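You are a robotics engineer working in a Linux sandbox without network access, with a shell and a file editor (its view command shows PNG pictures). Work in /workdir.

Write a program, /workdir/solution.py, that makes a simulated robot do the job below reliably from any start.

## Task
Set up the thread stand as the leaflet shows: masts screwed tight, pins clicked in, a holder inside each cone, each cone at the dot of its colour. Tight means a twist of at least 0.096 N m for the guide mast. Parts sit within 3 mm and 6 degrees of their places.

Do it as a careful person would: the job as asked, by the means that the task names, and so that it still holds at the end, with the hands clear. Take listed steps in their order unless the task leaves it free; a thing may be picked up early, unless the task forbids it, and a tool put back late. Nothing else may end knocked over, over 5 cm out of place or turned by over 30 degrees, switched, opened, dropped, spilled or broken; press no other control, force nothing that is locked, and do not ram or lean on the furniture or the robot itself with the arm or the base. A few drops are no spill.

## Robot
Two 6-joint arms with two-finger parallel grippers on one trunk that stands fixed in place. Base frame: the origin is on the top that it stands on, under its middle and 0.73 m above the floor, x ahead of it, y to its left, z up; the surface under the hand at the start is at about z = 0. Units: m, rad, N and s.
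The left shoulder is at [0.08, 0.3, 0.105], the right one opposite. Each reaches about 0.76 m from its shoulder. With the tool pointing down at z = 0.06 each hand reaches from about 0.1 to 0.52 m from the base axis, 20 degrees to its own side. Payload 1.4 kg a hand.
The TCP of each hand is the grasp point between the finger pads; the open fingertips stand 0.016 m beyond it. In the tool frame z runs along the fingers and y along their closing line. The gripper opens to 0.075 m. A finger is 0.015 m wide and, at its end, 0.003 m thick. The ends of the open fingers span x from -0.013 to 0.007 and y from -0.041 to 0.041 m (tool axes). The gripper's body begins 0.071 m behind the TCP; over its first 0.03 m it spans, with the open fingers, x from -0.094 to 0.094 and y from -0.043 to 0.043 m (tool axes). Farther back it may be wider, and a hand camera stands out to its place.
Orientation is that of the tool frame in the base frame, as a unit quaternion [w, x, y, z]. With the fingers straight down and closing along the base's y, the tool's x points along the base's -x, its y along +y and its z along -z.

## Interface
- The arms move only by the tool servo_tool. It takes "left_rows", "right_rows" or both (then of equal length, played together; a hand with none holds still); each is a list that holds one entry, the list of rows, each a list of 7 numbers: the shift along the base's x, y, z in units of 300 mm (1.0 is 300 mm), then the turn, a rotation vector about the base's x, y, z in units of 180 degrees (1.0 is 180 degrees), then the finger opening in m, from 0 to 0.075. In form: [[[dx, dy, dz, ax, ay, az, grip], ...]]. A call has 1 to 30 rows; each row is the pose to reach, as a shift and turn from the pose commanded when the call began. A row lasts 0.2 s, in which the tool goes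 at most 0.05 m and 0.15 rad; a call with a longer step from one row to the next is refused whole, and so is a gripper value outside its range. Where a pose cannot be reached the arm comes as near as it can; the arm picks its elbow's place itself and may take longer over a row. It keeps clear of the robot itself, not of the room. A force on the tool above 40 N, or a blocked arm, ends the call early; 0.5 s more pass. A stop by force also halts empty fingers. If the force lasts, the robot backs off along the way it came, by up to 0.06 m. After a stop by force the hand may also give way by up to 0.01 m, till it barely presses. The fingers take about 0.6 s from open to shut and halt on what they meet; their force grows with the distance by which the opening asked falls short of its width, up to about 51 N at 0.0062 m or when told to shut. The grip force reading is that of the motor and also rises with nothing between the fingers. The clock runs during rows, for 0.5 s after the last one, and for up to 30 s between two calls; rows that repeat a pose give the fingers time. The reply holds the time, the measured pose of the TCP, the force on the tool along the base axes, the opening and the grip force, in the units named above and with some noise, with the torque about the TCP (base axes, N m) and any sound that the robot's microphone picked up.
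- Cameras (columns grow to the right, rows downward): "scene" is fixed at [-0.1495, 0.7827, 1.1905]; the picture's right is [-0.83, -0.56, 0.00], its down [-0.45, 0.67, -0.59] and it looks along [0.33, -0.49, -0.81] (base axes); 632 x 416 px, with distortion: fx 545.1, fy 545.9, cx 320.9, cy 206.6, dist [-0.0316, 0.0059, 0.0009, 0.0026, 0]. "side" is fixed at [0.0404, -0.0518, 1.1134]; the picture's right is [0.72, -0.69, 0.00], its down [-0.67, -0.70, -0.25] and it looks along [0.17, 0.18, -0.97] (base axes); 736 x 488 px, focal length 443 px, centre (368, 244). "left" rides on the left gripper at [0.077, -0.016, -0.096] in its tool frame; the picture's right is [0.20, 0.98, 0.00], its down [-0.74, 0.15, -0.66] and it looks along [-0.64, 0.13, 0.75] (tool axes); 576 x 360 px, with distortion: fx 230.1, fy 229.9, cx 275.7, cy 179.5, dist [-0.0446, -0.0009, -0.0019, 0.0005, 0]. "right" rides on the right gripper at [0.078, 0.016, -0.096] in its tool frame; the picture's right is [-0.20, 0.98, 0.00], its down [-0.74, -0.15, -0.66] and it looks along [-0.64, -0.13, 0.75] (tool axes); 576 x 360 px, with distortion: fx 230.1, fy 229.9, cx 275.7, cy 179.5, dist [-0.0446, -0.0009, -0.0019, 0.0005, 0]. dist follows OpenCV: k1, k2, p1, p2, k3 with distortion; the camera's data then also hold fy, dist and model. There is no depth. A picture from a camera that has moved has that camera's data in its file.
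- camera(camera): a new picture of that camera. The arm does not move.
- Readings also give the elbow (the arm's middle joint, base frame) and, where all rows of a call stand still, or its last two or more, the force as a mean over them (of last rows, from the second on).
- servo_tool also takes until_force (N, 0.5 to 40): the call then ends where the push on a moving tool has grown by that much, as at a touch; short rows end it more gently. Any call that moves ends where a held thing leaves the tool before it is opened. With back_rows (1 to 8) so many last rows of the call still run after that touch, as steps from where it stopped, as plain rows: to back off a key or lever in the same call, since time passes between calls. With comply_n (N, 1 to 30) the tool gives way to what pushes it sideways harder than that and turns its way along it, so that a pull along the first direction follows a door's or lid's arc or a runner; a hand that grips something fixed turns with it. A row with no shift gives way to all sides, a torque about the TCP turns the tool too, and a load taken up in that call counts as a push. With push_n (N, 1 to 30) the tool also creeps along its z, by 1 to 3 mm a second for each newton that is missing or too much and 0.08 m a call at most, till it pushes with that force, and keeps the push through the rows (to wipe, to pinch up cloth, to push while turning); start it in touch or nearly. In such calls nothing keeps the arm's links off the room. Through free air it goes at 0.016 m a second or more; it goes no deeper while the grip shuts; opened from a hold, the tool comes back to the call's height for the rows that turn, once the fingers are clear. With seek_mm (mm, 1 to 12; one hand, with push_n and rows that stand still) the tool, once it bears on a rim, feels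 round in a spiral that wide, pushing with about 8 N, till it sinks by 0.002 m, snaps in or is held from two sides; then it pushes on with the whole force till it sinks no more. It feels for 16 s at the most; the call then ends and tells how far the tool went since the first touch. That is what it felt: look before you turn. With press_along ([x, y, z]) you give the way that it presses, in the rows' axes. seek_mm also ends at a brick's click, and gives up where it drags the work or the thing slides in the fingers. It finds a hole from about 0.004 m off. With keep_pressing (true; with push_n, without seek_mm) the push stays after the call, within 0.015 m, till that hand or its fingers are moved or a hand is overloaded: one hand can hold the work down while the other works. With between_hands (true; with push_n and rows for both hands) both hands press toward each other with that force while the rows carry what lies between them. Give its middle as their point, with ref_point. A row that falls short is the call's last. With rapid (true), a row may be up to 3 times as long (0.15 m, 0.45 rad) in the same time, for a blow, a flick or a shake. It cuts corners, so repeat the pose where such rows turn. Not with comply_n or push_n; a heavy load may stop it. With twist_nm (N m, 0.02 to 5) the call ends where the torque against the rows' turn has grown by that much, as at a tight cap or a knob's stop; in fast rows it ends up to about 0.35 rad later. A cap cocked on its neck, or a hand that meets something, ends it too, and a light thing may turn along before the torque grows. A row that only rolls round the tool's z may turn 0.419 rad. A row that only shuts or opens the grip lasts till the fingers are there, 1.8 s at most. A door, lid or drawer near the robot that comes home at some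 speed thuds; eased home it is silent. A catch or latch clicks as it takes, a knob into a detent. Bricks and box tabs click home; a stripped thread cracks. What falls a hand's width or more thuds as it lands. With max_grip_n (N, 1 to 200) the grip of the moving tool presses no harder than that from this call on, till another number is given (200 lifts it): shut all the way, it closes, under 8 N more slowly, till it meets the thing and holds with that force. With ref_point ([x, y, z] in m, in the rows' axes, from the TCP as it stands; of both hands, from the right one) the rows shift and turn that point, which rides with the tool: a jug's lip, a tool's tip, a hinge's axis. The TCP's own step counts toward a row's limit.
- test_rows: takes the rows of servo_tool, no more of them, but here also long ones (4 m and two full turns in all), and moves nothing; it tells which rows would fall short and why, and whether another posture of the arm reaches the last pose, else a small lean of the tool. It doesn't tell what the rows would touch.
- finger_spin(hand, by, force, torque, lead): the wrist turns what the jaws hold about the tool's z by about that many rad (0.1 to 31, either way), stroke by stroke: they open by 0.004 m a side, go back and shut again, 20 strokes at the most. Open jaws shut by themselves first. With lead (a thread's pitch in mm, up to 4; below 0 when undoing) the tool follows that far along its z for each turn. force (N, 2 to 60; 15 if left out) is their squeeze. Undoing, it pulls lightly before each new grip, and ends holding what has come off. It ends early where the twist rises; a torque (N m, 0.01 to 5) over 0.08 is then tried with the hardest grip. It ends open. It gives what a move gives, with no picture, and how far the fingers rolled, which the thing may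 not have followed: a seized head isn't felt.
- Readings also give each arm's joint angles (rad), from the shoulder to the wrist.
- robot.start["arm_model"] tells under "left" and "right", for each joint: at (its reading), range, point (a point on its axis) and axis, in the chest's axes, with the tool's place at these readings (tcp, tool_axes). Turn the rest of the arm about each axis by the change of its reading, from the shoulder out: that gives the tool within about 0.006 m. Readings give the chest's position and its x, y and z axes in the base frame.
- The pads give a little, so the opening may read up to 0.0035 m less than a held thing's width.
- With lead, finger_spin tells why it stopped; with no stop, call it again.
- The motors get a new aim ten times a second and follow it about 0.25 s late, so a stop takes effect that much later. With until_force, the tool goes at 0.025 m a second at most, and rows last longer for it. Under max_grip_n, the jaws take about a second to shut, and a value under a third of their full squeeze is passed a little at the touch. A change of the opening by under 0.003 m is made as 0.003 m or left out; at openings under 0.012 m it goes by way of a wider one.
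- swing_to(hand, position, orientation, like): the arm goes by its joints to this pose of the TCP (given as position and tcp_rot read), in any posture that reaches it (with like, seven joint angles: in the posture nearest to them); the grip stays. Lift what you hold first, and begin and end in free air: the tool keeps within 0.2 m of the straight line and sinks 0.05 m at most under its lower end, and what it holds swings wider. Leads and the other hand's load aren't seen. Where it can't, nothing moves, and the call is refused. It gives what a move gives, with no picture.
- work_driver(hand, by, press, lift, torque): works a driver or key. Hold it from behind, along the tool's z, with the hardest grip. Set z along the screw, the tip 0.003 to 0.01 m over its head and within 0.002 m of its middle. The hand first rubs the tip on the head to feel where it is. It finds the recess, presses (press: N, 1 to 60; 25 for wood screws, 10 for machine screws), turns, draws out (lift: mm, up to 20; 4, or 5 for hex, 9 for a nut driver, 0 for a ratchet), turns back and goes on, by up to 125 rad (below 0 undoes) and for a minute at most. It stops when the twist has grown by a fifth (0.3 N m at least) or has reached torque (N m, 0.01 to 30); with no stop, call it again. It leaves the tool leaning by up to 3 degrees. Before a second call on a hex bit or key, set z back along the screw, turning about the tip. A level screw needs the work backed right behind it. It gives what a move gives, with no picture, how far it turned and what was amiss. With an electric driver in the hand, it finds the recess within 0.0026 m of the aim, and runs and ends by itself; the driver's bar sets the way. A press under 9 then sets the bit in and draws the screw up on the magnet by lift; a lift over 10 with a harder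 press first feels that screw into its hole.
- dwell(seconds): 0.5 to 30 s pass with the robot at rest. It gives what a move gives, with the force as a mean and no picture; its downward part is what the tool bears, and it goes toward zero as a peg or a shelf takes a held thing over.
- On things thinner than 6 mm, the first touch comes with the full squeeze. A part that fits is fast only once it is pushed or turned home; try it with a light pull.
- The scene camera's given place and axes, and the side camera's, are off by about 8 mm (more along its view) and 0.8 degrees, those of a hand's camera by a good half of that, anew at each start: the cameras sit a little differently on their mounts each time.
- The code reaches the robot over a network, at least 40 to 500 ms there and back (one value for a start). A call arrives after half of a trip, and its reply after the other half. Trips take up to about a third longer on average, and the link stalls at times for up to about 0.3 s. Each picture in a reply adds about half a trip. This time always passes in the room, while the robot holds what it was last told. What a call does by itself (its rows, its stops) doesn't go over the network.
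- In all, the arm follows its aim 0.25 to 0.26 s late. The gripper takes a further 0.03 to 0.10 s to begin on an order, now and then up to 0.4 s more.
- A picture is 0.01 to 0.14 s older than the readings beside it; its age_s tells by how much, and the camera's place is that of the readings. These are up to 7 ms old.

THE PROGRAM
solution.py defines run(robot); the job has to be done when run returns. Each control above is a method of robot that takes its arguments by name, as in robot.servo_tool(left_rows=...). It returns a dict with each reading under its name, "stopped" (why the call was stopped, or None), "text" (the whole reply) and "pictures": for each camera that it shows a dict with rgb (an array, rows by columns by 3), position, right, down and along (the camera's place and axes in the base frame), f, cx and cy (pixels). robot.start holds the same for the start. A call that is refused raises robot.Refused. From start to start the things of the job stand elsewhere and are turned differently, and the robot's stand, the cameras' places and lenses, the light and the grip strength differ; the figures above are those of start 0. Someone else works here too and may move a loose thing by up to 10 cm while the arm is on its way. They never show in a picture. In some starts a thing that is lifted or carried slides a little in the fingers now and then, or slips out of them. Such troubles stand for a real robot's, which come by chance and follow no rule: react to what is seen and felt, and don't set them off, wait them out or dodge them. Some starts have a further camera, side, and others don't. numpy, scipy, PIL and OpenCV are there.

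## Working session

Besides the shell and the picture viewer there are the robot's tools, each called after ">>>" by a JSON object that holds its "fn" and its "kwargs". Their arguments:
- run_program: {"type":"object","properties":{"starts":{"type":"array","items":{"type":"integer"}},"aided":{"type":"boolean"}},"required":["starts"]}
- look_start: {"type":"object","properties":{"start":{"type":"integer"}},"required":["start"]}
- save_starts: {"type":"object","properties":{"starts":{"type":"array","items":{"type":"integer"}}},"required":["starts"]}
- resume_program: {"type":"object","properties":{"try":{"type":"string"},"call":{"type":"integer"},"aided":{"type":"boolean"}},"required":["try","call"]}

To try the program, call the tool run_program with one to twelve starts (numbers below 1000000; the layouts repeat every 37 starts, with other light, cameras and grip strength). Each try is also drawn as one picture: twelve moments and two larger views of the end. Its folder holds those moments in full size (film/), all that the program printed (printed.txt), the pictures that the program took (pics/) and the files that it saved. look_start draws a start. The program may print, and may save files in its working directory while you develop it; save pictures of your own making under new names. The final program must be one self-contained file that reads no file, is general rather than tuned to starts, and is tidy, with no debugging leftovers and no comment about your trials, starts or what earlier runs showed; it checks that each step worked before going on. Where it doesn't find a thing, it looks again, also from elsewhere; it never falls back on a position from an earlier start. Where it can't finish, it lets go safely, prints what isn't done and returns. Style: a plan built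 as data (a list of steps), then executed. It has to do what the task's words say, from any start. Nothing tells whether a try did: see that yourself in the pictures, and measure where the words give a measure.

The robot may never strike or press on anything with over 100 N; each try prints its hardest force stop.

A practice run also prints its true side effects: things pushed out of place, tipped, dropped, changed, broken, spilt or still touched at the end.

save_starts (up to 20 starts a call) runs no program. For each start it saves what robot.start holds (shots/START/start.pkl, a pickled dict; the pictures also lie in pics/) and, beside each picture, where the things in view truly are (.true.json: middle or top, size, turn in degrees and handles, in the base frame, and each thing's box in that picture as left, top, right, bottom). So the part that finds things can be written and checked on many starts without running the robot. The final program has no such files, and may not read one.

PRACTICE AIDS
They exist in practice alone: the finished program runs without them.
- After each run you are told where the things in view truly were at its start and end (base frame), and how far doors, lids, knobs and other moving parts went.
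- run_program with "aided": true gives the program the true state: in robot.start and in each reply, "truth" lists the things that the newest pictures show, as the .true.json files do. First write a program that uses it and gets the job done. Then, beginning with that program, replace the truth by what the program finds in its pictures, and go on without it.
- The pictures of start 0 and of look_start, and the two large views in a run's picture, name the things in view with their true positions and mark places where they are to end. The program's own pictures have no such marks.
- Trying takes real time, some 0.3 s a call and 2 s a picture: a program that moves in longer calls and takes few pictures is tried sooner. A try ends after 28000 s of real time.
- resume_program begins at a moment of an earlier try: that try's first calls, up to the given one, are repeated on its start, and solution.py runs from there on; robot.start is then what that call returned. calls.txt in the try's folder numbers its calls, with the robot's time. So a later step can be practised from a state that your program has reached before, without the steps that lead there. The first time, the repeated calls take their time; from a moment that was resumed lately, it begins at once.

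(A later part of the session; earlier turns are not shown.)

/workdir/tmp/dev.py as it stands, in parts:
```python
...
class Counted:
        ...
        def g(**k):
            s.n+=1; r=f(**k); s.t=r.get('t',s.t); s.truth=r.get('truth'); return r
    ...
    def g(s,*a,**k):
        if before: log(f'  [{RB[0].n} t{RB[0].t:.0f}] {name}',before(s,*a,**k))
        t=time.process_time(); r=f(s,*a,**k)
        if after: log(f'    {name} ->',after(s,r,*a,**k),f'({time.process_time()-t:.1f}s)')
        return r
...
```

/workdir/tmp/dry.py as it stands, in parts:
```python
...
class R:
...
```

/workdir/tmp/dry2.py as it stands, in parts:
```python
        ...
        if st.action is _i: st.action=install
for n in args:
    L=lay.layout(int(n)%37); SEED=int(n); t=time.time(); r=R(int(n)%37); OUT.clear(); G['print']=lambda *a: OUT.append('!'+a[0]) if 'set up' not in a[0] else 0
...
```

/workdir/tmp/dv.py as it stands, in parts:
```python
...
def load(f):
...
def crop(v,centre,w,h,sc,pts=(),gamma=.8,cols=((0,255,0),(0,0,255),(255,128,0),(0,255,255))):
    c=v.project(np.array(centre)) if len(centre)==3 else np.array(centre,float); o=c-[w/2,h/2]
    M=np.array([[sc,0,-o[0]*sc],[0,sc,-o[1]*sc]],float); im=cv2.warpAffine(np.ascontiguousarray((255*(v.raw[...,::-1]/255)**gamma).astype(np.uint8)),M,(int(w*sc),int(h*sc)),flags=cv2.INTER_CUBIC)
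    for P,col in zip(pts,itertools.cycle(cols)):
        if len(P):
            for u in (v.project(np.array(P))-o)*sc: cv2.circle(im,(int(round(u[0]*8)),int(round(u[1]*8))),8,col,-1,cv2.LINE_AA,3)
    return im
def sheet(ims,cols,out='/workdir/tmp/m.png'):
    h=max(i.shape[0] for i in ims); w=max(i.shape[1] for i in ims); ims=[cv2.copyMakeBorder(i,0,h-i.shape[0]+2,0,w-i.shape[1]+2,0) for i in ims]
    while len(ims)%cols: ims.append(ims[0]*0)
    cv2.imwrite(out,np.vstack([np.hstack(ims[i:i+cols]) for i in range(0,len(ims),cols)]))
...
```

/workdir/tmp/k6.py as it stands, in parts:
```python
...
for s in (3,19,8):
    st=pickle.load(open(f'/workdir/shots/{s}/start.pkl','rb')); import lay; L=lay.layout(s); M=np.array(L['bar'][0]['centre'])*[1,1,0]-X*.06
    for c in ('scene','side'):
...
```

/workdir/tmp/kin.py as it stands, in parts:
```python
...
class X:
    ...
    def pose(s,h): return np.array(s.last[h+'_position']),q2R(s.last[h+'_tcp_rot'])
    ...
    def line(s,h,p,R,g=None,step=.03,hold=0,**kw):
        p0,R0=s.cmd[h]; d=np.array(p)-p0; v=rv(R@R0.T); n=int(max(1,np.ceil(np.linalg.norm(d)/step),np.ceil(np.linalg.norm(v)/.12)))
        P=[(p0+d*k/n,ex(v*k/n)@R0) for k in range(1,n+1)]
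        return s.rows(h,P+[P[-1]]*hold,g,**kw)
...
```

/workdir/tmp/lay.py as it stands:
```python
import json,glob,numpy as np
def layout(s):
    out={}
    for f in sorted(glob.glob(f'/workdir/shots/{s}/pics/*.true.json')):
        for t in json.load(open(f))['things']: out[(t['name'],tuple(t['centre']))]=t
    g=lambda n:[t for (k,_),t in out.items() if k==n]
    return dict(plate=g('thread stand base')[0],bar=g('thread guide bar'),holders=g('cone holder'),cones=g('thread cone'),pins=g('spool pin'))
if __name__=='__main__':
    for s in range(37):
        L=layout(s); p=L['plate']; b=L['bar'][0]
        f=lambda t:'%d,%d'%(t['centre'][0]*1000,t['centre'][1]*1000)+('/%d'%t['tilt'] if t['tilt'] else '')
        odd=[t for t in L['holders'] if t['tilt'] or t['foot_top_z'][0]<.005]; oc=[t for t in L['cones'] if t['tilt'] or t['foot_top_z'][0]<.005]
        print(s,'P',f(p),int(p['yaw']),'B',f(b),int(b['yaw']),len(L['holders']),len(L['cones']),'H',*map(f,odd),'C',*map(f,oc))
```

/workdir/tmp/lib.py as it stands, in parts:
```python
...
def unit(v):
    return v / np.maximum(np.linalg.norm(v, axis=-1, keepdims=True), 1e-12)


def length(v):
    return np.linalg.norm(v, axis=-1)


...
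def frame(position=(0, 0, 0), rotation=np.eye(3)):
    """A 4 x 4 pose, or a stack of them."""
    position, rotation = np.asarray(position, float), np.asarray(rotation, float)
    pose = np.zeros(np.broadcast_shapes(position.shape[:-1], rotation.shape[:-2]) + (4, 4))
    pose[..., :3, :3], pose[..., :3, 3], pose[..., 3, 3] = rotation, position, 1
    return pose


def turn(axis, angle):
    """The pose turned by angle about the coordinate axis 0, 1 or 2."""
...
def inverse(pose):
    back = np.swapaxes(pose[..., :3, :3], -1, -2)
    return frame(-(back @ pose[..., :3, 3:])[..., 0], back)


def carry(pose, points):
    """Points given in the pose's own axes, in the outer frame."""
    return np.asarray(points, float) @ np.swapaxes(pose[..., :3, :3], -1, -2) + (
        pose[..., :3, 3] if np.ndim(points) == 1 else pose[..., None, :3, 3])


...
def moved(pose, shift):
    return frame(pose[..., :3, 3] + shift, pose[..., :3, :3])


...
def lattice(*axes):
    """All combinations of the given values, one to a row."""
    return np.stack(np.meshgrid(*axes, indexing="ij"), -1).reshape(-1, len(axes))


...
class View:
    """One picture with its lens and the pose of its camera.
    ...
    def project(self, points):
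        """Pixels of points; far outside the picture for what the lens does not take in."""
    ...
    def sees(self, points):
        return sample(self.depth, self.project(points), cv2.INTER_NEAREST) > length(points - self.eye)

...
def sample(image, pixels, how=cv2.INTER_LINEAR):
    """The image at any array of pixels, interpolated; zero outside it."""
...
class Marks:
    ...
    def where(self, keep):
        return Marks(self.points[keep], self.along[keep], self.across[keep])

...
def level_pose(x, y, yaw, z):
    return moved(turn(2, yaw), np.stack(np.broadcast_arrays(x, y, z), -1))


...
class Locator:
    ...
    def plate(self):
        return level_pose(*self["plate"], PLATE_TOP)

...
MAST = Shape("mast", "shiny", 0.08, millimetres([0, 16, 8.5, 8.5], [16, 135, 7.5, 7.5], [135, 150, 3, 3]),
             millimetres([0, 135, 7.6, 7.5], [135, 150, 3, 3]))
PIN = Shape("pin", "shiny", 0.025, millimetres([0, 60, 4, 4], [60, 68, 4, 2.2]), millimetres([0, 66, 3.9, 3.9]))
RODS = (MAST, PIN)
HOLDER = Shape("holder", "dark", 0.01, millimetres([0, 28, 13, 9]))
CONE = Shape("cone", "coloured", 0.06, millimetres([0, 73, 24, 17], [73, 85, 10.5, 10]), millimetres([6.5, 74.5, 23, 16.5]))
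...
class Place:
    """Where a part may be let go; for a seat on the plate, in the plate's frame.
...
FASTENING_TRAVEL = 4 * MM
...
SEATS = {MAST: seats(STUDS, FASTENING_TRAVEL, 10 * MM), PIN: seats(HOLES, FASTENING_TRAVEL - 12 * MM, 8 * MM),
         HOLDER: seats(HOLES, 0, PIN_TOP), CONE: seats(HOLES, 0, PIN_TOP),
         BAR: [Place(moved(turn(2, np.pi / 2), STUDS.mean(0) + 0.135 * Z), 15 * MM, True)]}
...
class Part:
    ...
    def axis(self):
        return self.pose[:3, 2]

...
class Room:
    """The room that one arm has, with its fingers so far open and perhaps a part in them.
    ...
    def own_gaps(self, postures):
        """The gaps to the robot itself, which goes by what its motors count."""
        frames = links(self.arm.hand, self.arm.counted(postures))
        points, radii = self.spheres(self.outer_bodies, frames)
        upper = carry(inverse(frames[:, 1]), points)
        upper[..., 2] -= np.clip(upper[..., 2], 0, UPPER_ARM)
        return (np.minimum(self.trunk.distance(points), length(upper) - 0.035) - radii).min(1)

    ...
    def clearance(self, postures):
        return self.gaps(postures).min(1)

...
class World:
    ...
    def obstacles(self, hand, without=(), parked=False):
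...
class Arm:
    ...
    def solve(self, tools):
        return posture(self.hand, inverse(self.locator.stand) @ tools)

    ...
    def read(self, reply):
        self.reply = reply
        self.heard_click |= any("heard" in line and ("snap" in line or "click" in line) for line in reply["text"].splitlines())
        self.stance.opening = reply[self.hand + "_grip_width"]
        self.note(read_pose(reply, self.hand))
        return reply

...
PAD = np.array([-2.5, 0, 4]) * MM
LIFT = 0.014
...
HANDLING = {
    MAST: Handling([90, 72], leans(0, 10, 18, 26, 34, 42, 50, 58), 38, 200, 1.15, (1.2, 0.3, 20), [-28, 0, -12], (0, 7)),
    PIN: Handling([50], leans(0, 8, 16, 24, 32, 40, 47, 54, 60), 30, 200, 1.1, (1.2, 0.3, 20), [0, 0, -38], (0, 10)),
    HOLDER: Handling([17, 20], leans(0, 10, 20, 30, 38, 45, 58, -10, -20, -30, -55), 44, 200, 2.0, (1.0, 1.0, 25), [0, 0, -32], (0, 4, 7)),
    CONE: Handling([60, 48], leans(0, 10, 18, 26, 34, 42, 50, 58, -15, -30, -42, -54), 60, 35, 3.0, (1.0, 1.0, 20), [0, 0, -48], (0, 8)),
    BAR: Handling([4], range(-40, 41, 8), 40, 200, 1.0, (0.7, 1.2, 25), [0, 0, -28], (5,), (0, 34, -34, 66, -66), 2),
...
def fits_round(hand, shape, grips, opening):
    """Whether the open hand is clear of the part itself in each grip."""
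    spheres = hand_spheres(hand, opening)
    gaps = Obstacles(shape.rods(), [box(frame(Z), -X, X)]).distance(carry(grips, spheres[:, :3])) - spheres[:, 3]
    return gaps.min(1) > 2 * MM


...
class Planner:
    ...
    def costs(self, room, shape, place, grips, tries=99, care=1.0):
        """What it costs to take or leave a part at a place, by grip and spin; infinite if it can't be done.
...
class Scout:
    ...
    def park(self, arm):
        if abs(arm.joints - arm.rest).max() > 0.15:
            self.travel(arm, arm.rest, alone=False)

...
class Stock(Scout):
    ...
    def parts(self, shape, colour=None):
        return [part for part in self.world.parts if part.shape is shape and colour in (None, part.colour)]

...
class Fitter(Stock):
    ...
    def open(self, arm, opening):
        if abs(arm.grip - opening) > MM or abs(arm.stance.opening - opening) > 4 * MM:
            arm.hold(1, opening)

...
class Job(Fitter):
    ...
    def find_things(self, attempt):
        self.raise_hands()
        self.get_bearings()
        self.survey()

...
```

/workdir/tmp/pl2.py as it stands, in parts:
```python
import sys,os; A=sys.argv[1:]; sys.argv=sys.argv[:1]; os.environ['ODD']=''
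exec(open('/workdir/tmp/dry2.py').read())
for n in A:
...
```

```bash
cd /workdir/tmp; cat > pw.py <<'E'
# planner world: make(layout, stage) -> job with true layout; stage = number of parts seated of each kind
import sys; ARGS=sys.argv[1:]; sys.argv=sys.argv[:1]
exec(open('/workdir/tmp/dry2.py').read().split('for n in args:')[0])
np.set_printoptions(precision=1,suppress=True,linewidth=200)
def make(n,done=(MAST,PIN),seed=0):
    global L,SEED
    L=lay.layout(n%37); SEED=n; j=Job(R(n%37)); j.find_things(0)
    for a in j.arms.values(): j.park(a)
    for sh in done:
        for r in range(len(SEATS[sh])): seat_one(j,sh,r)
    return j
def seat_one(j,sh,r):
    seat=j.seat(sh,r); P=[p for p in j.parts(sh) if not p.fastened]
    p=j.parts(CONE,j.eyes.dot_colours[SEATS[CONE].index(seat)])[0] if sh is CONE else max(P,key=lambda p:p.axis[2])
    p.seat=seat; p.local=moved(seat.pose,-FASTENING_TRAVEL*Z*(sh in RODS)); p.pose=j.locator.plate@p.local; p.fastened=True; p.mouth=seat.mouth
E
cat > p1.py <<'E'
exec(open('/workdir/tmp/pw.py').read())
for n in map(int,ARGS):
    j=make(n); sh=CONE if n==26 else HOLDER; p=min(j.parts(sh),key=lambda p:p.axis[2]); print(n,p.middle*1000,p.axis*100)
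    ch=np.random.default_rng(0); N=40000
    yaw,lean,cant=ch.uniform([0,-1.2,-.5],[2*np.pi,1.2,.5],(N,3)).T; sh_=ch.choice([0,.004,.008],N)
    T=moved(turn(2,yaw)@turn(0,cant)@turn(1,np.pi-lean),p.middle+Z*.002)@frame(-PAD-np.outer(sh_,Z))
    for a in j.arms.values():
        q=a.solve(T); rm=a.room(np.nan_to_num(q)); ok=np.flatnonzero((rm>.02)&np.isfinite(q).all(1))[:4000]
        if not len(ok): continue
        for op in (.044,.036) if sh is HOLDER else (.06,):
            room=Room(a,j.world.obstacles(a.hand,(p,),parked=True),op); g=room.clearance(q[ok]); own=room.own_gaps(q[ok])
            skew=np.degrees(np.arcsin(abs(T[ok,:3,1]@p.axis)))
            print(' ',a.hand,op,len(ok),'best gap by skew',[f'{lo}:{g[(skew>=lo)&(skew<lo+15)].max(initial=-1)*1000:.0f}/{((skew>=lo)&(skew<lo+15)&(g>.003)).sum()}' for lo in range(0,90,15)])
        b=ok[np.argsort(-np.minimum(g,.006)+.0001*skew)[:3]]
        for i in b: print('     yaw %.0f lean %.0f cant %.0f'%tuple(np.degrees([yaw[i],lean[i],cant[i]])),'sh',sh_[i],'skew %.0f'%np.degrees(np.arcsin(abs(T[i,:3,1]@p.axis))),'griplean %.0f'%np.degrees(np.arccos(-T[i,:3,2]@p.axis)),'room %.2f'%rm[i],np.round(q[i],2))
E
python3 p1.py 0 2 9 15 28 30 26
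```

```text
0 [ 121.  -381.    18.1] [-40.7   0.   91.4]
  left 0.044 1104 best gap by skew ['0:-14/0', '15:-12/0', '30:-5/0', '45:-10/0', '60:-1000/0', '75:-1000/0']
  left 0.036 1104 best gap by skew ['0:-12/0', '15:-12/0', '30:-5/0', '45:-10/0', '60:-1000/0', '75:-1000/0']
     yaw 263 lean 56 cant -17 sh 0.008 skew 41 griplean 67 room 0.15 [-1.4  1.2  0.7  0.3 -0.4  0.1]
     yaw 41 lean -33 cant -28 sh 0.004 skew 11 griplean 52 room 0.04 [-1.4  1.2  0.7  0.6 -0.3  2. ]
     yaw 248 lean 53 cant 7 sh 0.008 skew 15 griplean 64 room 0.12 [-1.4  1.2  0.7  0.4 -0.4 -0.4]
  right 0.044 4000 best gap by skew ['0:9/30', '15:6/12', '30:1/0', '45:-6/0', '60:-1000/0', '75:-1000/0']
  right 0.036 4000 best gap by skew ['0:9/29', '15:5/12', '30:2/0', '45:-6/0', '60:-1000/0', '75:-1000/0']
     yaw 349 lean -32 cant 9 sh 0.008 skew 4 griplean 56 room 0.29 [-0.6  0.2  2.3  1.2 -0.1  0.4]
     yaw 347 lean -9 cant 10 sh 0.004 skew 4 griplean 32 room 0.41 [-0.8 -0.2  2.5  1.1  0.1  0.6]
     yaw 352 lean -20 cant 9 sh 0.004 skew 5 griplean 44 room 0.37 [-0.7 -0.1  2.4  1.2 -0.   0.5]
2 [ 172.  -336.    18.2] [-42.3   0.   90.6]
  left 0.044 2361 best gap by skew ['0:9/26', '15:9/40', '30:4/3', '45:-1/0', '60:-1000/0', '75:-1000/0']
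  left 0.036 2361 best gap by skew ['0:10/29', '15:8/39', '30:4/10', '45:1/0', '60:-1000/0', '75:-1000/0']
     yaw 40 lean -23 cant -21 sh 0.004 skew 5 griplean 42 room 0.04 [-1.3  1.2  0.6  0.9 -0.2  2. ]
     yaw 43 lean -20 cant -25 sh 0.008 skew 7 griplean 39 room 0.04 [-1.3  1.1  0.8  0.7 -0.1  2. ]
     yaw 37 lean -23 cant -23 sh 0.008 skew 7 griplean 43 room 0.07 [-1.3  1.2  0.6  0.9 -0.2  1.9]
  right 0.044 4000 best gap by skew ['0:11/63', '15:12/90', '30:6/13', '45:1/0', '60:-1000/0', '75:-1000/0']
  right 0.036 4000 best gap by skew ['0:11/64', '15:12/94', '30:7/27', '45:2/0', '60:-1000/0', '75:-1000/0']
     yaw 348 lean -32 cant 5 sh 0.004 skew 0 griplean 56 room 0.29 [-0.3  0.2  2.2  1.2  0.   0.1]
     yaw 349 lean -32 cant 9 sh 0.008 skew 4 griplean 57 room 0.26 [-0.3  0.3  2.2  1.3  0.1  0.2]
     yaw 354 lean -32 cant -2 sh 0.008 skew 5 griplean 57 room 0.28 [-0.2  0.2  2.2  1.2 -0.1  0. ]
9 [ 104.  -190.    11.5] [ 97.6 -18.9 -10.5]
  left 0.044 4000 best gap by skew ['0:1/0', '15:4/4', '30:6/16', '45:3/0', '60:5/19', '75:5/15']
  left 0.036 4000 best gap by skew ['0:1/0', '15:3/3', '30:6/14', '45:3/1', '60:8/24', '75:7/19']
     yaw 32 lean 3 cant -17 sh 0.008 skew 38 griplean 109 room 0.04 [-1.5  0.6  1.5  0.8  0.2  2. ]
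     yaw 27 lean 7 cant -18 sh 0.008 skew 34 griplean 112 room 0.11 [-1.5  0.6  1.4  0.8  0.2  1.9]
     yaw 26 lean -3 cant -16 sh 0.008 skew 33 griplean 103 room 0.21 [-1.4  0.6  1.5  0.8  0.   1.9]
  right 0.044 4000 best gap by skew ['0:-4/0', '15:3/0', '30:8/20', '45:8/11', '60:7/3', '75:-2/0']
  right 0.036 4000 best gap by skew ['0:-4/0', '15:2/0', '30:6/20', '45:8/12', '60:6/5', '75:-2/0']
     yaw 31 lean -7 cant -12 sh 0.008 skew 39 griplean 98 room 0.44 [ 1.1 -0.1  2.4  1.1 -0.1 -0.6]
     yaw 32 lean 3 cant -17 sh 0.008 skew 38 griplean 109 room 0.46 [ 1.3 -0.2  2.5  1.1 -0.2 -0.8]
     yaw 30 lean -2 cant -3 sh 0.008 skew 40 griplean 96 room 0.51 [ 1.1 -0.3  2.5  1.  -0.  -0.5]
15 [ 156.  -229.    11.5] [ 13.6 -98.5 -10.5]
  left 0.044 4000 best gap by skew ['0:5/19', '15:7/33', '30:6/31', '45:9/39', '60:7/38', '75:-1/0']
  left 0.036 4000 best gap by skew ['0:8/88', '15:9/68', '30:7/51', '45:9/62', '60:7/49', '75:-0/0']
     yaw 278 lean 38 cant -1 sh 0.008 skew 0 griplean 134 room 0.97 [-1.4  0.6  1.5  0.3 -0.  -0. ]
     yaw 277 lean 38 cant 1 sh 0.008 skew 1 griplean 134 room 0.95 [-1.4  0.6  1.5  0.4 -0.  -0.1]
     yaw 277 lean 36 cant -3 sh 0.008 skew 1 griplean 132 room 0.89 [-1.4  0.7  1.4  0.4 -0.1 -0. ]
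  right 0.044 4000 best gap by skew ['0:3/1', '15:3/1', '30:5/2', '45:6/17', '60:11/36', '75:11/15']
  right 0.036 4000 best gap by skew ['0:6/19', '15:6/11', '30:6/11', '45:8/25', '60:12/41', '75:11/19']
     yaw 101 lean 7 cant 16 sh 0.008 skew 2 griplean 90 room 0.41 [ 0.6 -0.2  2.5  1.1  0.2  1.1]
     yaw 90 lean -2 cant 12 sh 0.008 skew 9 griplean 96 room 0.44 [ 0.7 -0.2  2.5  1.1  0.1  0.9]
     yaw 107 lean 11 cant 15 sh 0.008 skew 7 griplean 88 room 0.39 [ 0.6 -0.3  2.5  1.1  0.2  1.3]
28 [ 170.  -323.    11.5] [ 94.4 -31.3 -10.5]
  left 0.044 2986 best gap by skew ['0:-13/0', '15:2/0', '30:2/0', '45:2/0', '60:3/0', '75:3/0']
  left 0.036 2986 best gap by skew ['0:-13/0', '15:3/0', '30:5/8', '45:4/8', '60:4/5', '75:3/2']
     yaw 311 lean 39 cant -12 sh 0.008 skew 31 griplean 123 room 0.24 [-1.4  1.1  0.8  0.6  0.2  0.6]
     yaw 320 lean 39 cant -20 sh 0.008 skew 23 griplean 124 room 0.44 [-1.4  1.   1.   0.5  0.2  0.8]
     yaw 311 lean 41 cant -17 sh 0.008 skew 31 griplean 122 room 0.46 [-1.4  0.9  1.   0.4  0.2  0.6]
  right 0.044 4000 best gap by skew ['0:3/1', '15:5/6', '30:6/7', '45:5/3', '60:4/3', '75:-1/0']
  right 0.036 4000 best gap by skew ['0:4/2', '15:6/10', '30:6/12', '45:5/6', '60:5/7', '75:1/0']
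     yaw 345 lean -12 cant -17 sh 0.008 skew 2 griplean 84 room 0.43 [ 0.  -0.1  2.4  1.1 -0.2 -0.3]
     yaw 318 lean -22 cant 6 sh 0.008 skew 23 griplean 78 room 0.42 [-0.5 -0.   2.4  1.1  0.2 -0.2]
     yaw 334 lean -11 cant -7 sh 0.008 skew 9 griplean 84 room 0.46 [-0.2 -0.1  2.4  1.1 -0.1 -0.3]
30 [ 158.  -351.    11.5] [ -7.9  99.1 -10.5]
  left 0.044 1945 best gap by skew ['0:2/0', '15:2/0', '30:1/0', '45:0/0', '60:-33/0', '75:-1000/0']
  left 0.036 1945 best gap by skew ['0:6/24', '15:4/2', '30:1/0', '45:2/0', '60:-33/0', '75:-1000/0']
     yaw 275 lean 47 cant -9 sh 0.008 skew 1 griplean 49 room 0.22 [-1.4  1.1  0.8  0.5 -0.2  0. ]
     yaw 273 lean 45 cant 0 sh 0.008 skew 2 griplean 51 room 0.11 [-1.4  1.1  0.7  0.6 -0.1 -0.1]
     yaw 267 lean 47 cant 1 sh 0.008 skew 7 griplean 49 room 0.26 [-1.4  1.1  0.8  0.5 -0.2 -0.2]
  right 0.044 4000 best gap by skew ['0:2/0', '15:5/3', '30:2/0', '45:5/3', '60:6/10', '75:3/0']
  right 0.036 4000 best gap by skew ['0:6/9', '15:7/13', '30:4/3', '45:5/12', '60:7/15', '75:3/1']
     yaw 267 lean -3 cant -16 sh 0.008 skew 5 griplean 101 room 0.39 [-0.6 -0.2  2.5  1.1 -0.1 -1. ]
     yaw 281 lean -4 cant -7 sh 0.008 skew 7 griplean 99 room 0.46 [-0.7 -0.3  2.5  1.1 -0.  -0.7]
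     yaw 272 lean -9 cant -20 sh 0.008 skew 0 griplean 105 room 0.35 [-0.6 -0.1  2.4  1.2 -0.1 -0.9]
26 [577.  406.   20.2] [-95.2 -29.4  -8.7]
  left 0.06 4000 best gap by skew ['0:-2/0', '15:-1/0', '30:5/1', '45:8/19', '60:8/6', '75:2/0']
     yaw 67 lean -8 cant -26 sh 0.008 skew 46 griplean 81 room 0.23 [ 0.4  1.   0.8  1.1 -0.4  0.8]
     yaw 67 lean -5 cant -24 sh 0.008 skew 47 griplean 80 room 0.31 [ 0.4  1.   0.8  1.1 -0.3  0.8]
     yaw 68 lean 6 cant -25 sh 0.008 skew 47 griplean 71 room 0.70 [ 0.3  0.8  1.2  0.7 -0.2  0.9]
```

```bash
cd /workdir; ls shots/26/pics; python3 - <<'E'
import cv2,json,numpy as np
ims=[]
for s,c in((26,'cone'),(9,'holder'),(28,'holder'),(0,'holder')):
    im=cv2.imread(f'shots/{s}/pics/000_scene.png'); ims.append(cv2.resize(im,(632,416)))
cv2.imwrite('tmp/m.png',np.vstack([np.hstack(ims[:2]),np.hstack(ims[2:])]))
import sys; sys.path.insert(0,'tmp'); import lay
L=lay.layout(26); print(L['bar'],L['plate'],L['cones'])
E
```

```text
000_left.json
000_left.png
000_left.true.json
000_right.json
000_right.png
000_right.true.json
000_scene.json
000_scene.png
000_scene.true.json
000_side.json
000_side.png
000_side.true.json
[{'name': 'thread guide bar', 'centre': [0.41, 0.14, 0.021], 'size': [0.33, 0.016, 0.008], 'yaw': -90.0, 'tilt': 0, 'foot_top_z': [0.017, 0.025], 'box': [368, 182, 482, 281]}] {'name': 'thread stand base', 'centre': [0.244, 0.13, 0.025], 'size': [0.36, 0.12, 0.032], 'yaw': 90.0, 'tilt': 0, 'foot_top_z': [0.009, 0.041], 'box': [299, 214, 458, 362]} [{'name': 'thread cone', 'centre': [0.577, 0.406, 0.02], 'size': [0.048, 0.048, 0.085], 'yaw': 88.0, 'tilt': 95, 'foot_top_z': [-0.017, 0.056]}, {'name': 'thread cone', 'centre': [0.273, 0.509, 0.052], 'size': [0.048, 0.048, 0.085], 'yaw': -5.0, 'tilt': 0, 'foot_top_z': [0.009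, 0.094], 'box': [255, 150, 276, 181]}, {'name': 'thread cone', 'centre': [0.237, 0.416, 0.052], 'size': [0.048, 0.048, 0.085], 'yaw': -106.0, 'tilt': 0, 'foot_top_z': [0.009, 0.094]}, {'name': 'thread cone', 'centre': [0.425, 0.503, 0.052], 'size': [0.048, 0.048, 0.085], 'yaw': 144.0, 'tilt': 0, 'foot_top_z': [0.009, 0.094], 'box': [304, 109, 323, 135]}, {'name': 'thread cone', 'centre': [0.35, 0.455, 0.052], 'size': [0.048, 0.048, 0.085], 'yaw': -90.0, 'tilt': 0, 'foot_top_z': [0.009, 0.094], 'box': [302, 159, 312, 169]}]
```

View /workdir/tmp/m.png

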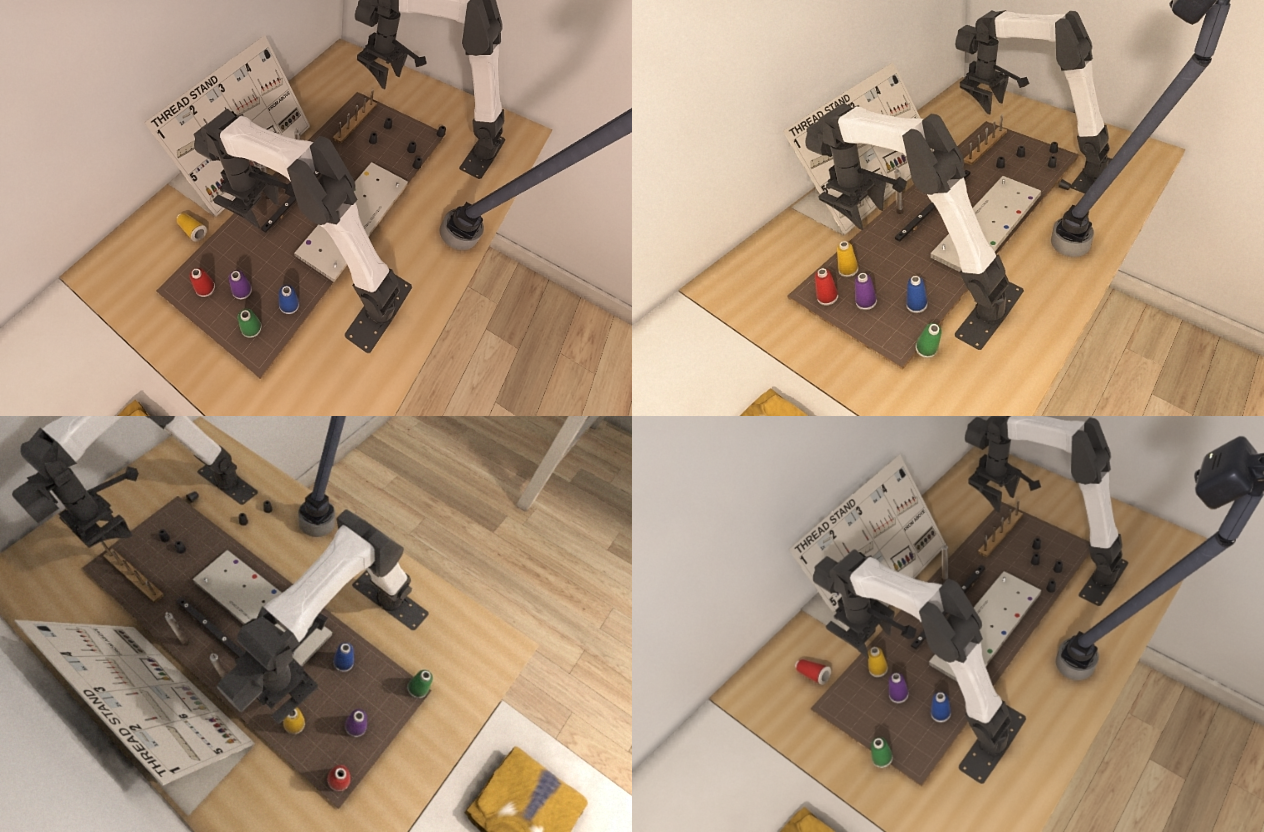

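```bash
cd /workdir/tmp; cat > l1.py <<'E'
from dv import *
ims=[]
for run in ('032_start50','032_start42','032_start62','032_start73'):
    best={1:[], -1:[]}
    for f in sorted(glob.glob(f'/workdir/runs/{run}/v*.pkl'))[10:]:
        d=pickle.load(open(f,'rb'))
        if d['mat'] is None or not d['ok']: continue
        v=load(f)
        for s in(1,-1):
            P=carry(v.mat,np.array([[.2,.21*s,0],[.21,.21*s,.06],[.2,.17*s,0]]))
            px=v.project(P)
            if ((px>[20,20])&(px<[556,300])).all() and (sample(v.depth,px)>.1).all(): best[s].append((length(P[0]-v.eye),f))
    for s in(1,-1):
        if not best[s]: continue
        v=load(min(best[s])[1]); T=v.mat@frame([0.19, 0, 0]) @ turn(1, 0.2)
        pts=[carry(T,np.r_[np.linspace([0,y*s,0],[0,y*s,.15],16),np.linspace([0,y*s,0],[0,.1*s,0],16)]) for y in(.24,.21)]
        ims.append(crop(v,carry(v.mat,[.2,.21*s,.03]),200,150,2,pts)); print(min(best[s]))
sheet(ims,4)
E
python3 l1.py
```

```text
(np.float64(0.38375248010047547), '/workdir/runs/032_start50/v021.pkl')
(np.float64(0.20803302993113768), '/workdir/runs/032_start50/v032.pkl')
(np.float64(0.2317880317403212), '/workdir/runs/032_start42/v113.pkl')
(np.float64(0.20649466044023956), '/workdir/runs/032_start42/v039.pkl')
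(np.float64(0.2706342238774474), '/workdir/runs/032_start62/v116.pkl')
(np.float64(0.2111697298686862), '/workdir/runs/032_start62/v035.pkl')
(np.float64(0.2214953552199233), '/workdir/runs/032_start73/v116.pkl')
(np.float64(0.22961007280925577), '/workdir/runs/032_start73/v032.pkl')
```

View /workdir/tmp/m.png

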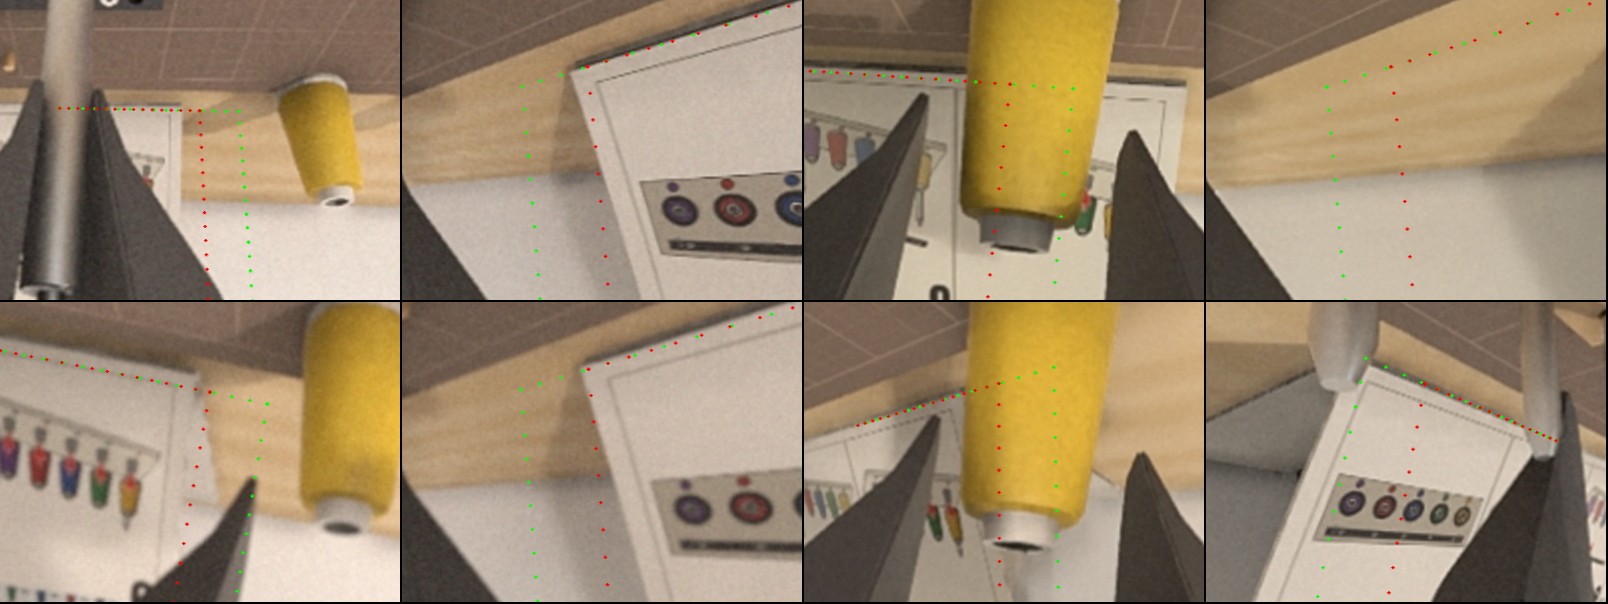

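```bash
cd /workdir/tmp; cat > l2.py <<'E'
from dv import *
ims=[]
for run in ('032_start50','032_start42','032_start62','032_start73','032_start57','031_start13','031_start25'):
    F=sorted(glob.glob(f'/workdir/runs/{run}/v*.pkl')); V=[load(f) for f in F[:45]]; v=[v for v in V if len(v.parts)>19][0]
    print(run,[(n[:4],np.round(carry(inverse(v.mat),p[:3,3])*1000)[:2].tolist()) for n,p,c in v.parts if n[0] in 'gmr'],'plate',carry(inverse(v.mat),v.plate[:3,3])*1000,'mat',v.mat[:2,3]*1000)
    g=lattice(np.arange(.1,.4,.002),np.arange(.5,-.5,-.002),[-.009]); acc=np.zeros((len(g),3)); best=np.full(len(g),9.)
    for w in V:
        if w.mat is None or not w.ok: continue
        P=carry(v.mat,g); d=np.where(w.sees(P),length(P-w.eye)/np.maximum(unit(w.eye-P)[:,2],.1),9); k=d<best; acc[k]=sample(w.raw,w.project(P[k])); best=np.minimum(best,d)
    im=acc.reshape(150,500,3)[::-1,:,::-1].astype(np.uint8).copy()
    for y in(.21,-.21): cv2.line(im,(int((.5-y)/.002),0),(int((.5-y)/.002),150),(0,0,255),1)
    for y in(.44,-.44): cv2.line(im,(int((.5-y)/.002),100),(int((.5-y)/.002),150),(0,255,0),1)
    cv2.line(im,(0,105),(500,105),(0,255,0),1); ims.append(im)
sheet(ims,2)
E
python3 l2.py
```

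```text
Traceback (most recent call last):
  File "/workdir/tmp/l2.py", line 4, in <module>
    F=sorted(glob.glob(f'/workdir/runs/{run}/v*.pkl')); V=[load(f) for f in F[:45]]; v=[v for v in V if len(v.parts)>19][0]
                                                                                       ~~~~~~~~~~~~~~~~~~~~~~~~~~~~~~~~~^^^
IndexError: list index out of range
```

View /workdir/tmp/m.png

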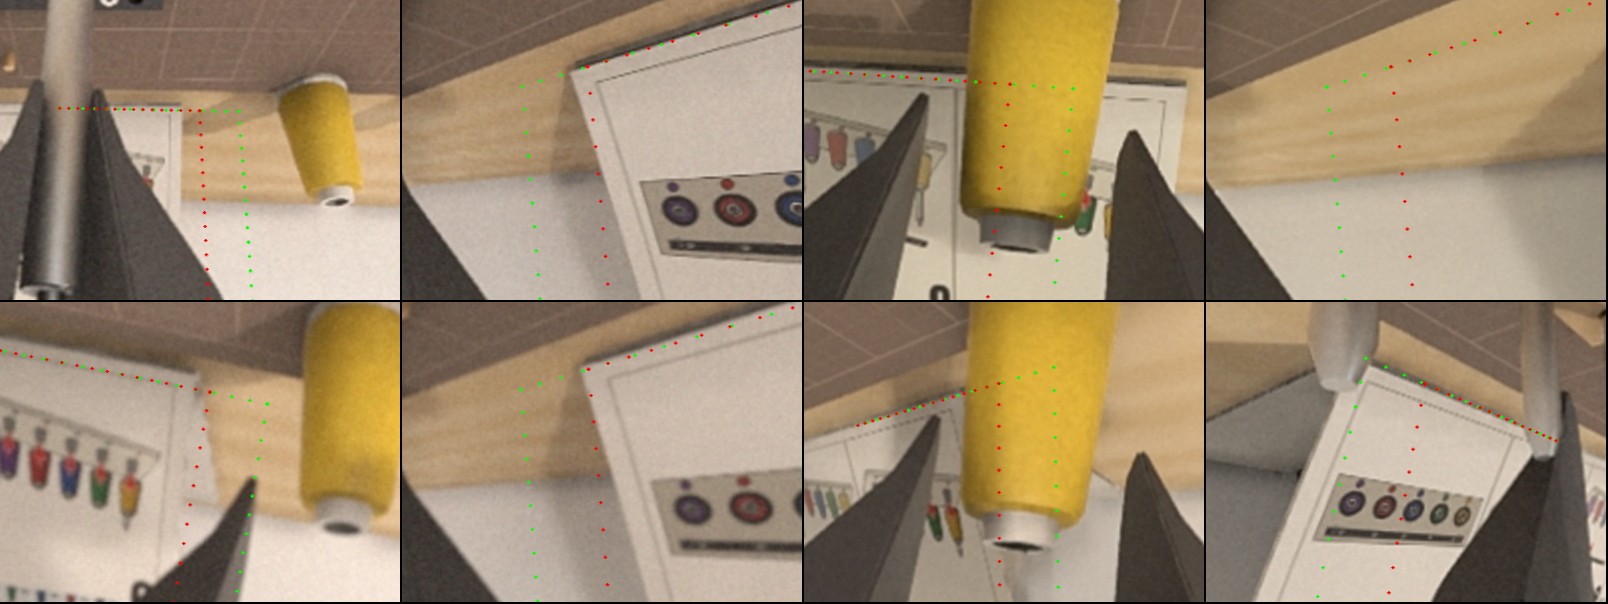

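```bash
cd /workdir/tmp; sed -i 's/len(v.parts)>19/len(v.parts)>=19/' l2.py; python3 l2.py
```

```text
032_start50 [('guid', [61.0, -0.0]), ('rack', [89.0, -315.0]), ('mast', [125.0, 70.0]), ('mast', [124.0, -70.0])] plate [-60.   -0.1  18. ] mat [355.1  90.3]Traceback (most recent call last):
  File "/workdir/tmp/l2.py", line 10, in <module>
    im=acc.reshape(150,500,3)[::-1,:,::-1].astype(np.uint8).copy()
       ~~~~~~~~~~~^^^^^^^^^^^
ValueError: cannot reshape array of size 226500 into shape (150,500,3)
```

View /workdir/tmp/m.png

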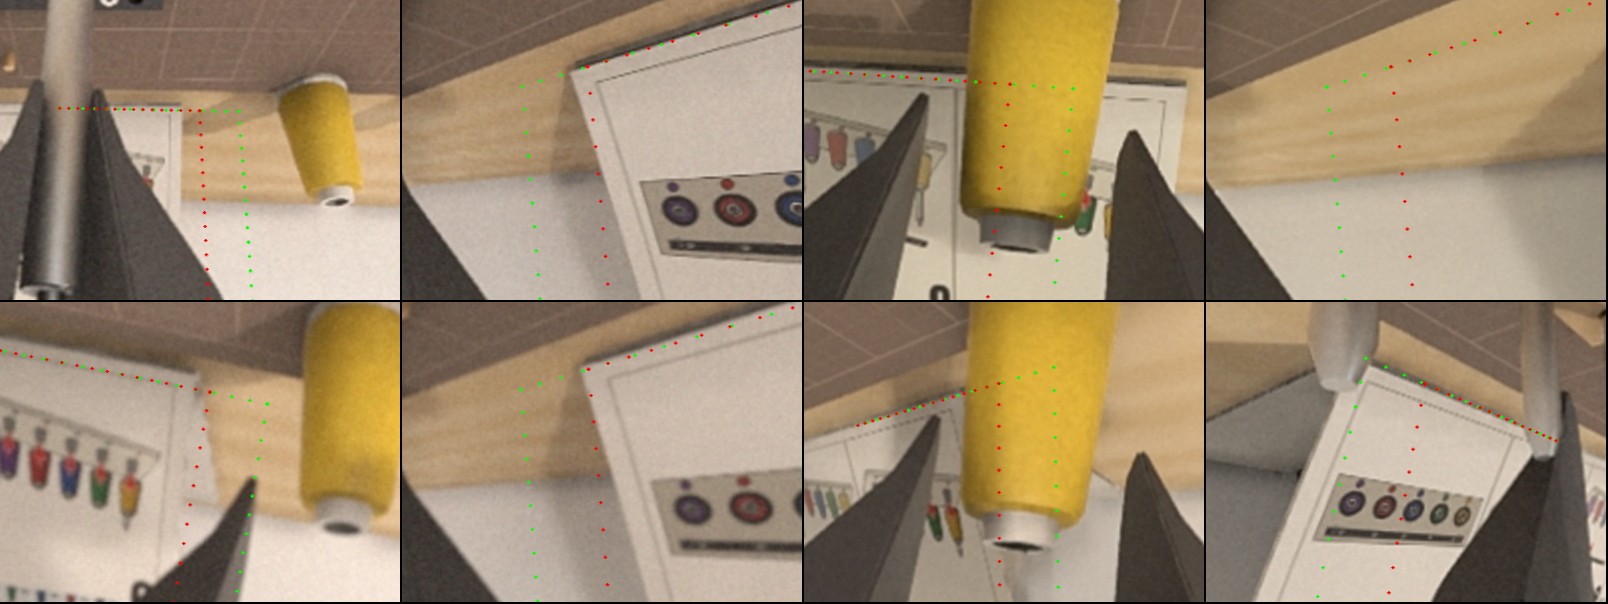

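```bash
cd /workdir/tmp; sed -i 's/reshape(150,500,3)/reshape(-1,500,3)/' l2.py; python3 l2.py
```

```text
032_start50 [('guid', [61.0, -0.0]), ('rack', [89.0, -315.0]), ('mast', [125.0, 70.0]), ('mast', [124.0, -70.0])] plate [-60.   -0.1  18. ] mat [355.1  90.3]
032_start42 [('guid', [61.0, 1.0]), ('rack', [91.0, -315.0]), ('mast', [126.0, -70.0]), ('mast', [125.0, 69.0])] plate [-59.6   0.1  18. ] mat [347.7  93.1]
032_start62 [('guid', [61.0, 1.0]), ('rack', [90.0, -315.0]), ('mast', [126.0, 71.0]), ('mast', [126.0, -70.0])] plate [-59.7   0.3  18. ] mat [360.5 147.7]
032_start73 [('guid', [62.0, -0.0]), ('rack', [90.0, -315.0]), ('mast', [125.0, 69.0]), ('mast', [125.0, -70.0])] plate [-83.8 -38.   18. ] mat [347.7  95.7]
032_start57 [('guid', [60.0, 0.0]), ('rack', [90.0, -315.0]), ('mast', [125.0, 70.0]), ('mast', [125.0, -70.0])] plate [-56.9 -18.1  18. ] mat [352.7  94.1]Traceback (most recent call last):
  File "/workdir/tmp/l2.py", line 4, in <module>
    F=sorted(glob.glob(f'/workdir/runs/{run}/v*.pkl')); V=[load(f) for f in F[:45]]; v=[v for v in V if len(v.parts)>=19][0]
                                                                                       ~~~~~~~~~~~~~~~~~~~~~~~~~~~~~~~~~~^^^
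IndexError: list index out of range
```

```bash
cd /workdir/tmp; sed -i "s/,'031_start13','031_start25'//" l2.py; python3 l2.py >/dev/null && echo ok
```

```text
ok
```

View /workdir/tmp/m.png

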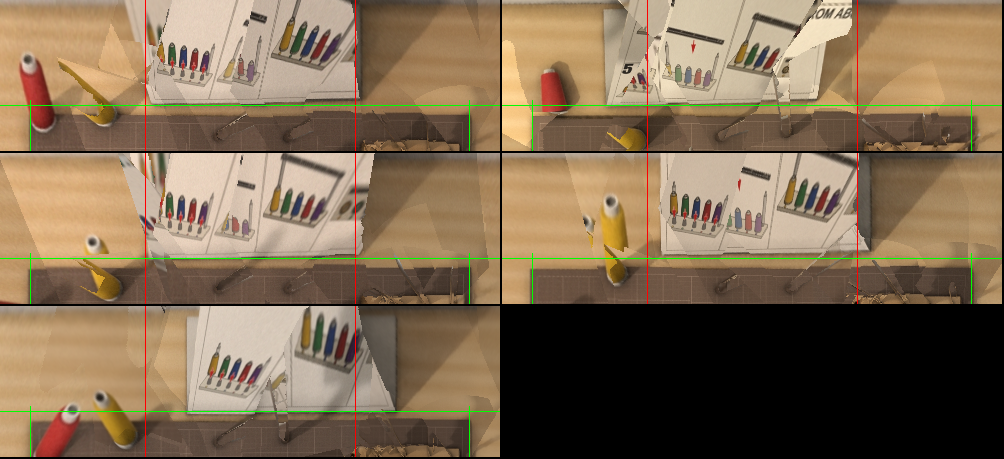

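```bash
cd /workdir/tmp; cat > l3.py <<'E'
from dv import *
ims=[]
for s in range(37):
    st=pickle.load(open(f'/workdir/shots/{s}/start.pkl','rb')); L=lay.layout(s); b=L['bar'][0]
    M=level_pose(*b['centre'][:2],np.radians(b['yaw']+90),.009)@frame([-.06,0,0]); w=View(st['pictures']['scene'])
    g=lattice(np.arange(.09,.33,.003),np.arange(.42,-.4199,-.003),[-.009]); im=sample(w.raw,w.project(carry(M,g))).reshape(-1,280,3)[::-1,:,::-1].copy()
    for y in(.21,-.21): cv2.line(im,(int((.42-y)/.003),30),(int((.42-y)/.003),60),(0,0,255),1)
    for y in range(0,280,8): im[47,y]=(0,255,0)
    cv2.putText(im,str(s),(2,12),0,.45,(255,0,0),1); ims.append(im)
sheet(ims,5)
E
python3 l3.py && echo ok
```

```text
ok
```

View /workdir/tmp/m.png

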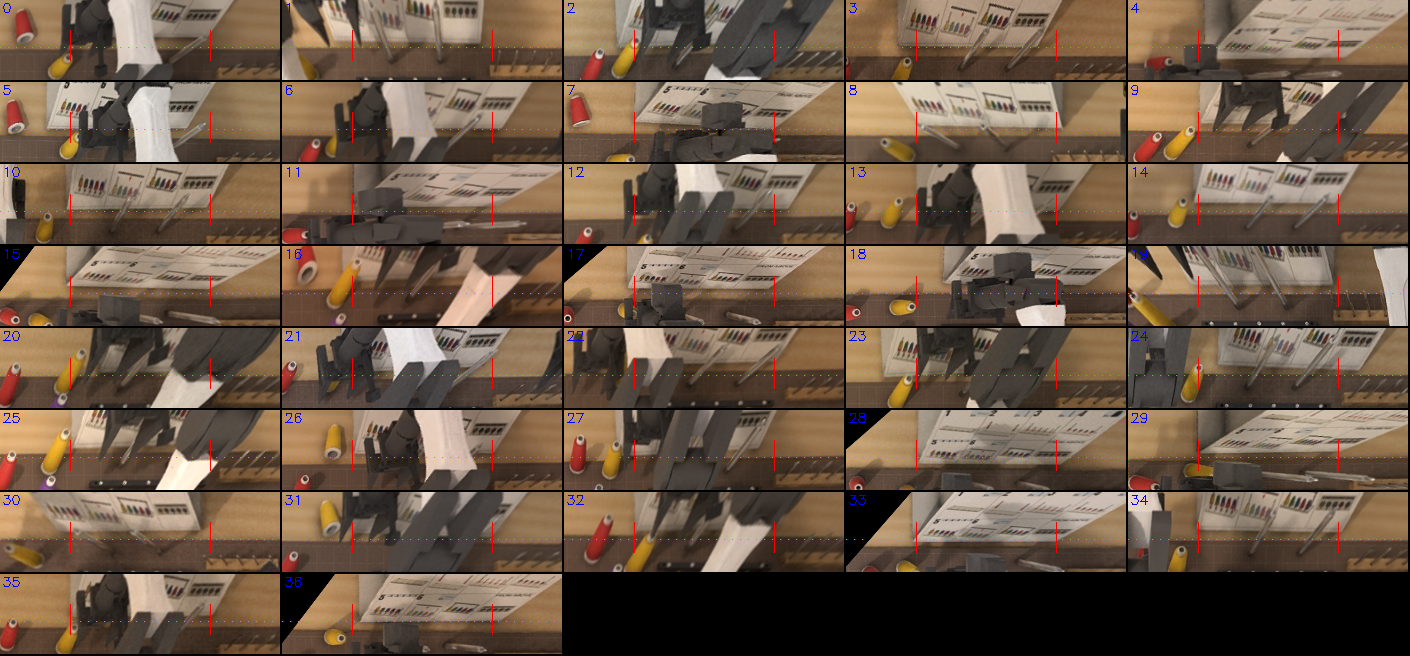

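```bash
cd /workdir; ls runs/032_start42/film runs/032_start42/pics | head -30; python3 - <<'E'
import cv2,glob,numpy as np
F=sorted(glob.glob('runs/032_start42/film/*'))
ims=[cv2.resize(cv2.imread(f),(480,316)) for f in (F[0],F[1],F[-1])]
cv2.imwrite('tmp/m.png',np.hstack(ims))
E
```

```text
runs/032_start42/film:
00_0s.png
01_53s.png
02_92s.png
03_188s.png
04_303s.png
05_429s.png
06_695s.png
07_908s.png
08_1118s.png
09_1376s.png
10_1607s.png
11_1919s.png

runs/032_start42/pics:
000_left.json
000_left.png
000_right.json
000_right.png
000_scene.json
000_scene.png
000_side.json
000_side.png
009_left.json
009_left.png
011_left.json
011_left.png
014_left.json
014_left.png
018_left.json
```

View /workdir/tmp/m.png

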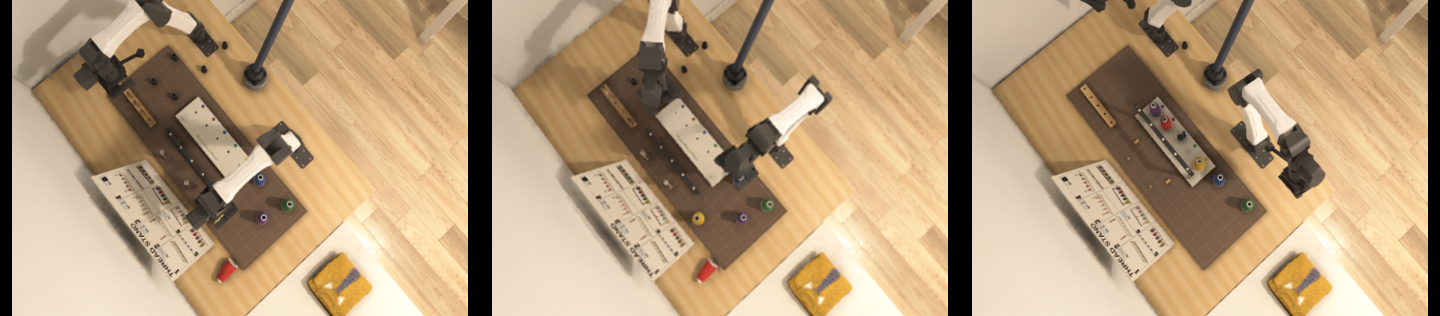

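```bash
cd /workdir/tmp; cat > p2.py <<'E'
exec(open('/workdir/tmp/pw.py').read())
for n in map(int,ARGS):
    j=make(n); sh=HOLDER; p=min(j.parts(sh),key=lambda p:p.axis[2]); h=HANDLING[sh]; pl=j.planner
    us=fits_round('left',sh,h.grips,h.opening); print('usable',us.sum(),len(us))
    for a in j.arms.values():
        room=pl.room(a,p); t=time.time(); c=pl.costs(room,sh,Place(p.pose),h.grips[us]); print(a.hand,np.isfinite(c).sum(),time.time()-t)
        tools=p.pose@h.spins@h.grips[us][:,None]
        for nm,T in(('at',tools),('back',tools@frame(h.retreat)),('up',moved(tools,Z*LIFT))):
            q=a.solve(T).reshape(-1,6); ok=(a.room(np.nan_to_num(q))>.045)&np.isfinite(q).all(1); g=room.clearance(q[ok]); print('  ',nm,ok.sum(),(g>.003).sum(),g.max(initial=0), (room.own_gaps(q[ok])>.005).sum())
E
python3 p2.py 0 2
```

```text
usable 138 138
left 0 0.012998819351196289
   at 174 0 0.0 174
   back 189 0 0.0 189
   up 178 0 0.0 178
right 3 0.12915515899658203
   at 1137 3 0.004375225887760884 33
   back 918 67 0.018377758792211603 85
   up 1082 20 0.00838413626204724 32
usable 138 138
left 0 0.019995689392089844
   at 248 0 0.001861354708671572 248
   back 267 17 0.01736229920387268 267
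   up 241 6 0.01358088181912899 241
right 13 0.13754987716674805
   at 1142 13 0.007664998655732136 117
   back 937 54 0.02307615691423416 89
   up 1097 35 0.013031953377260578 85
```

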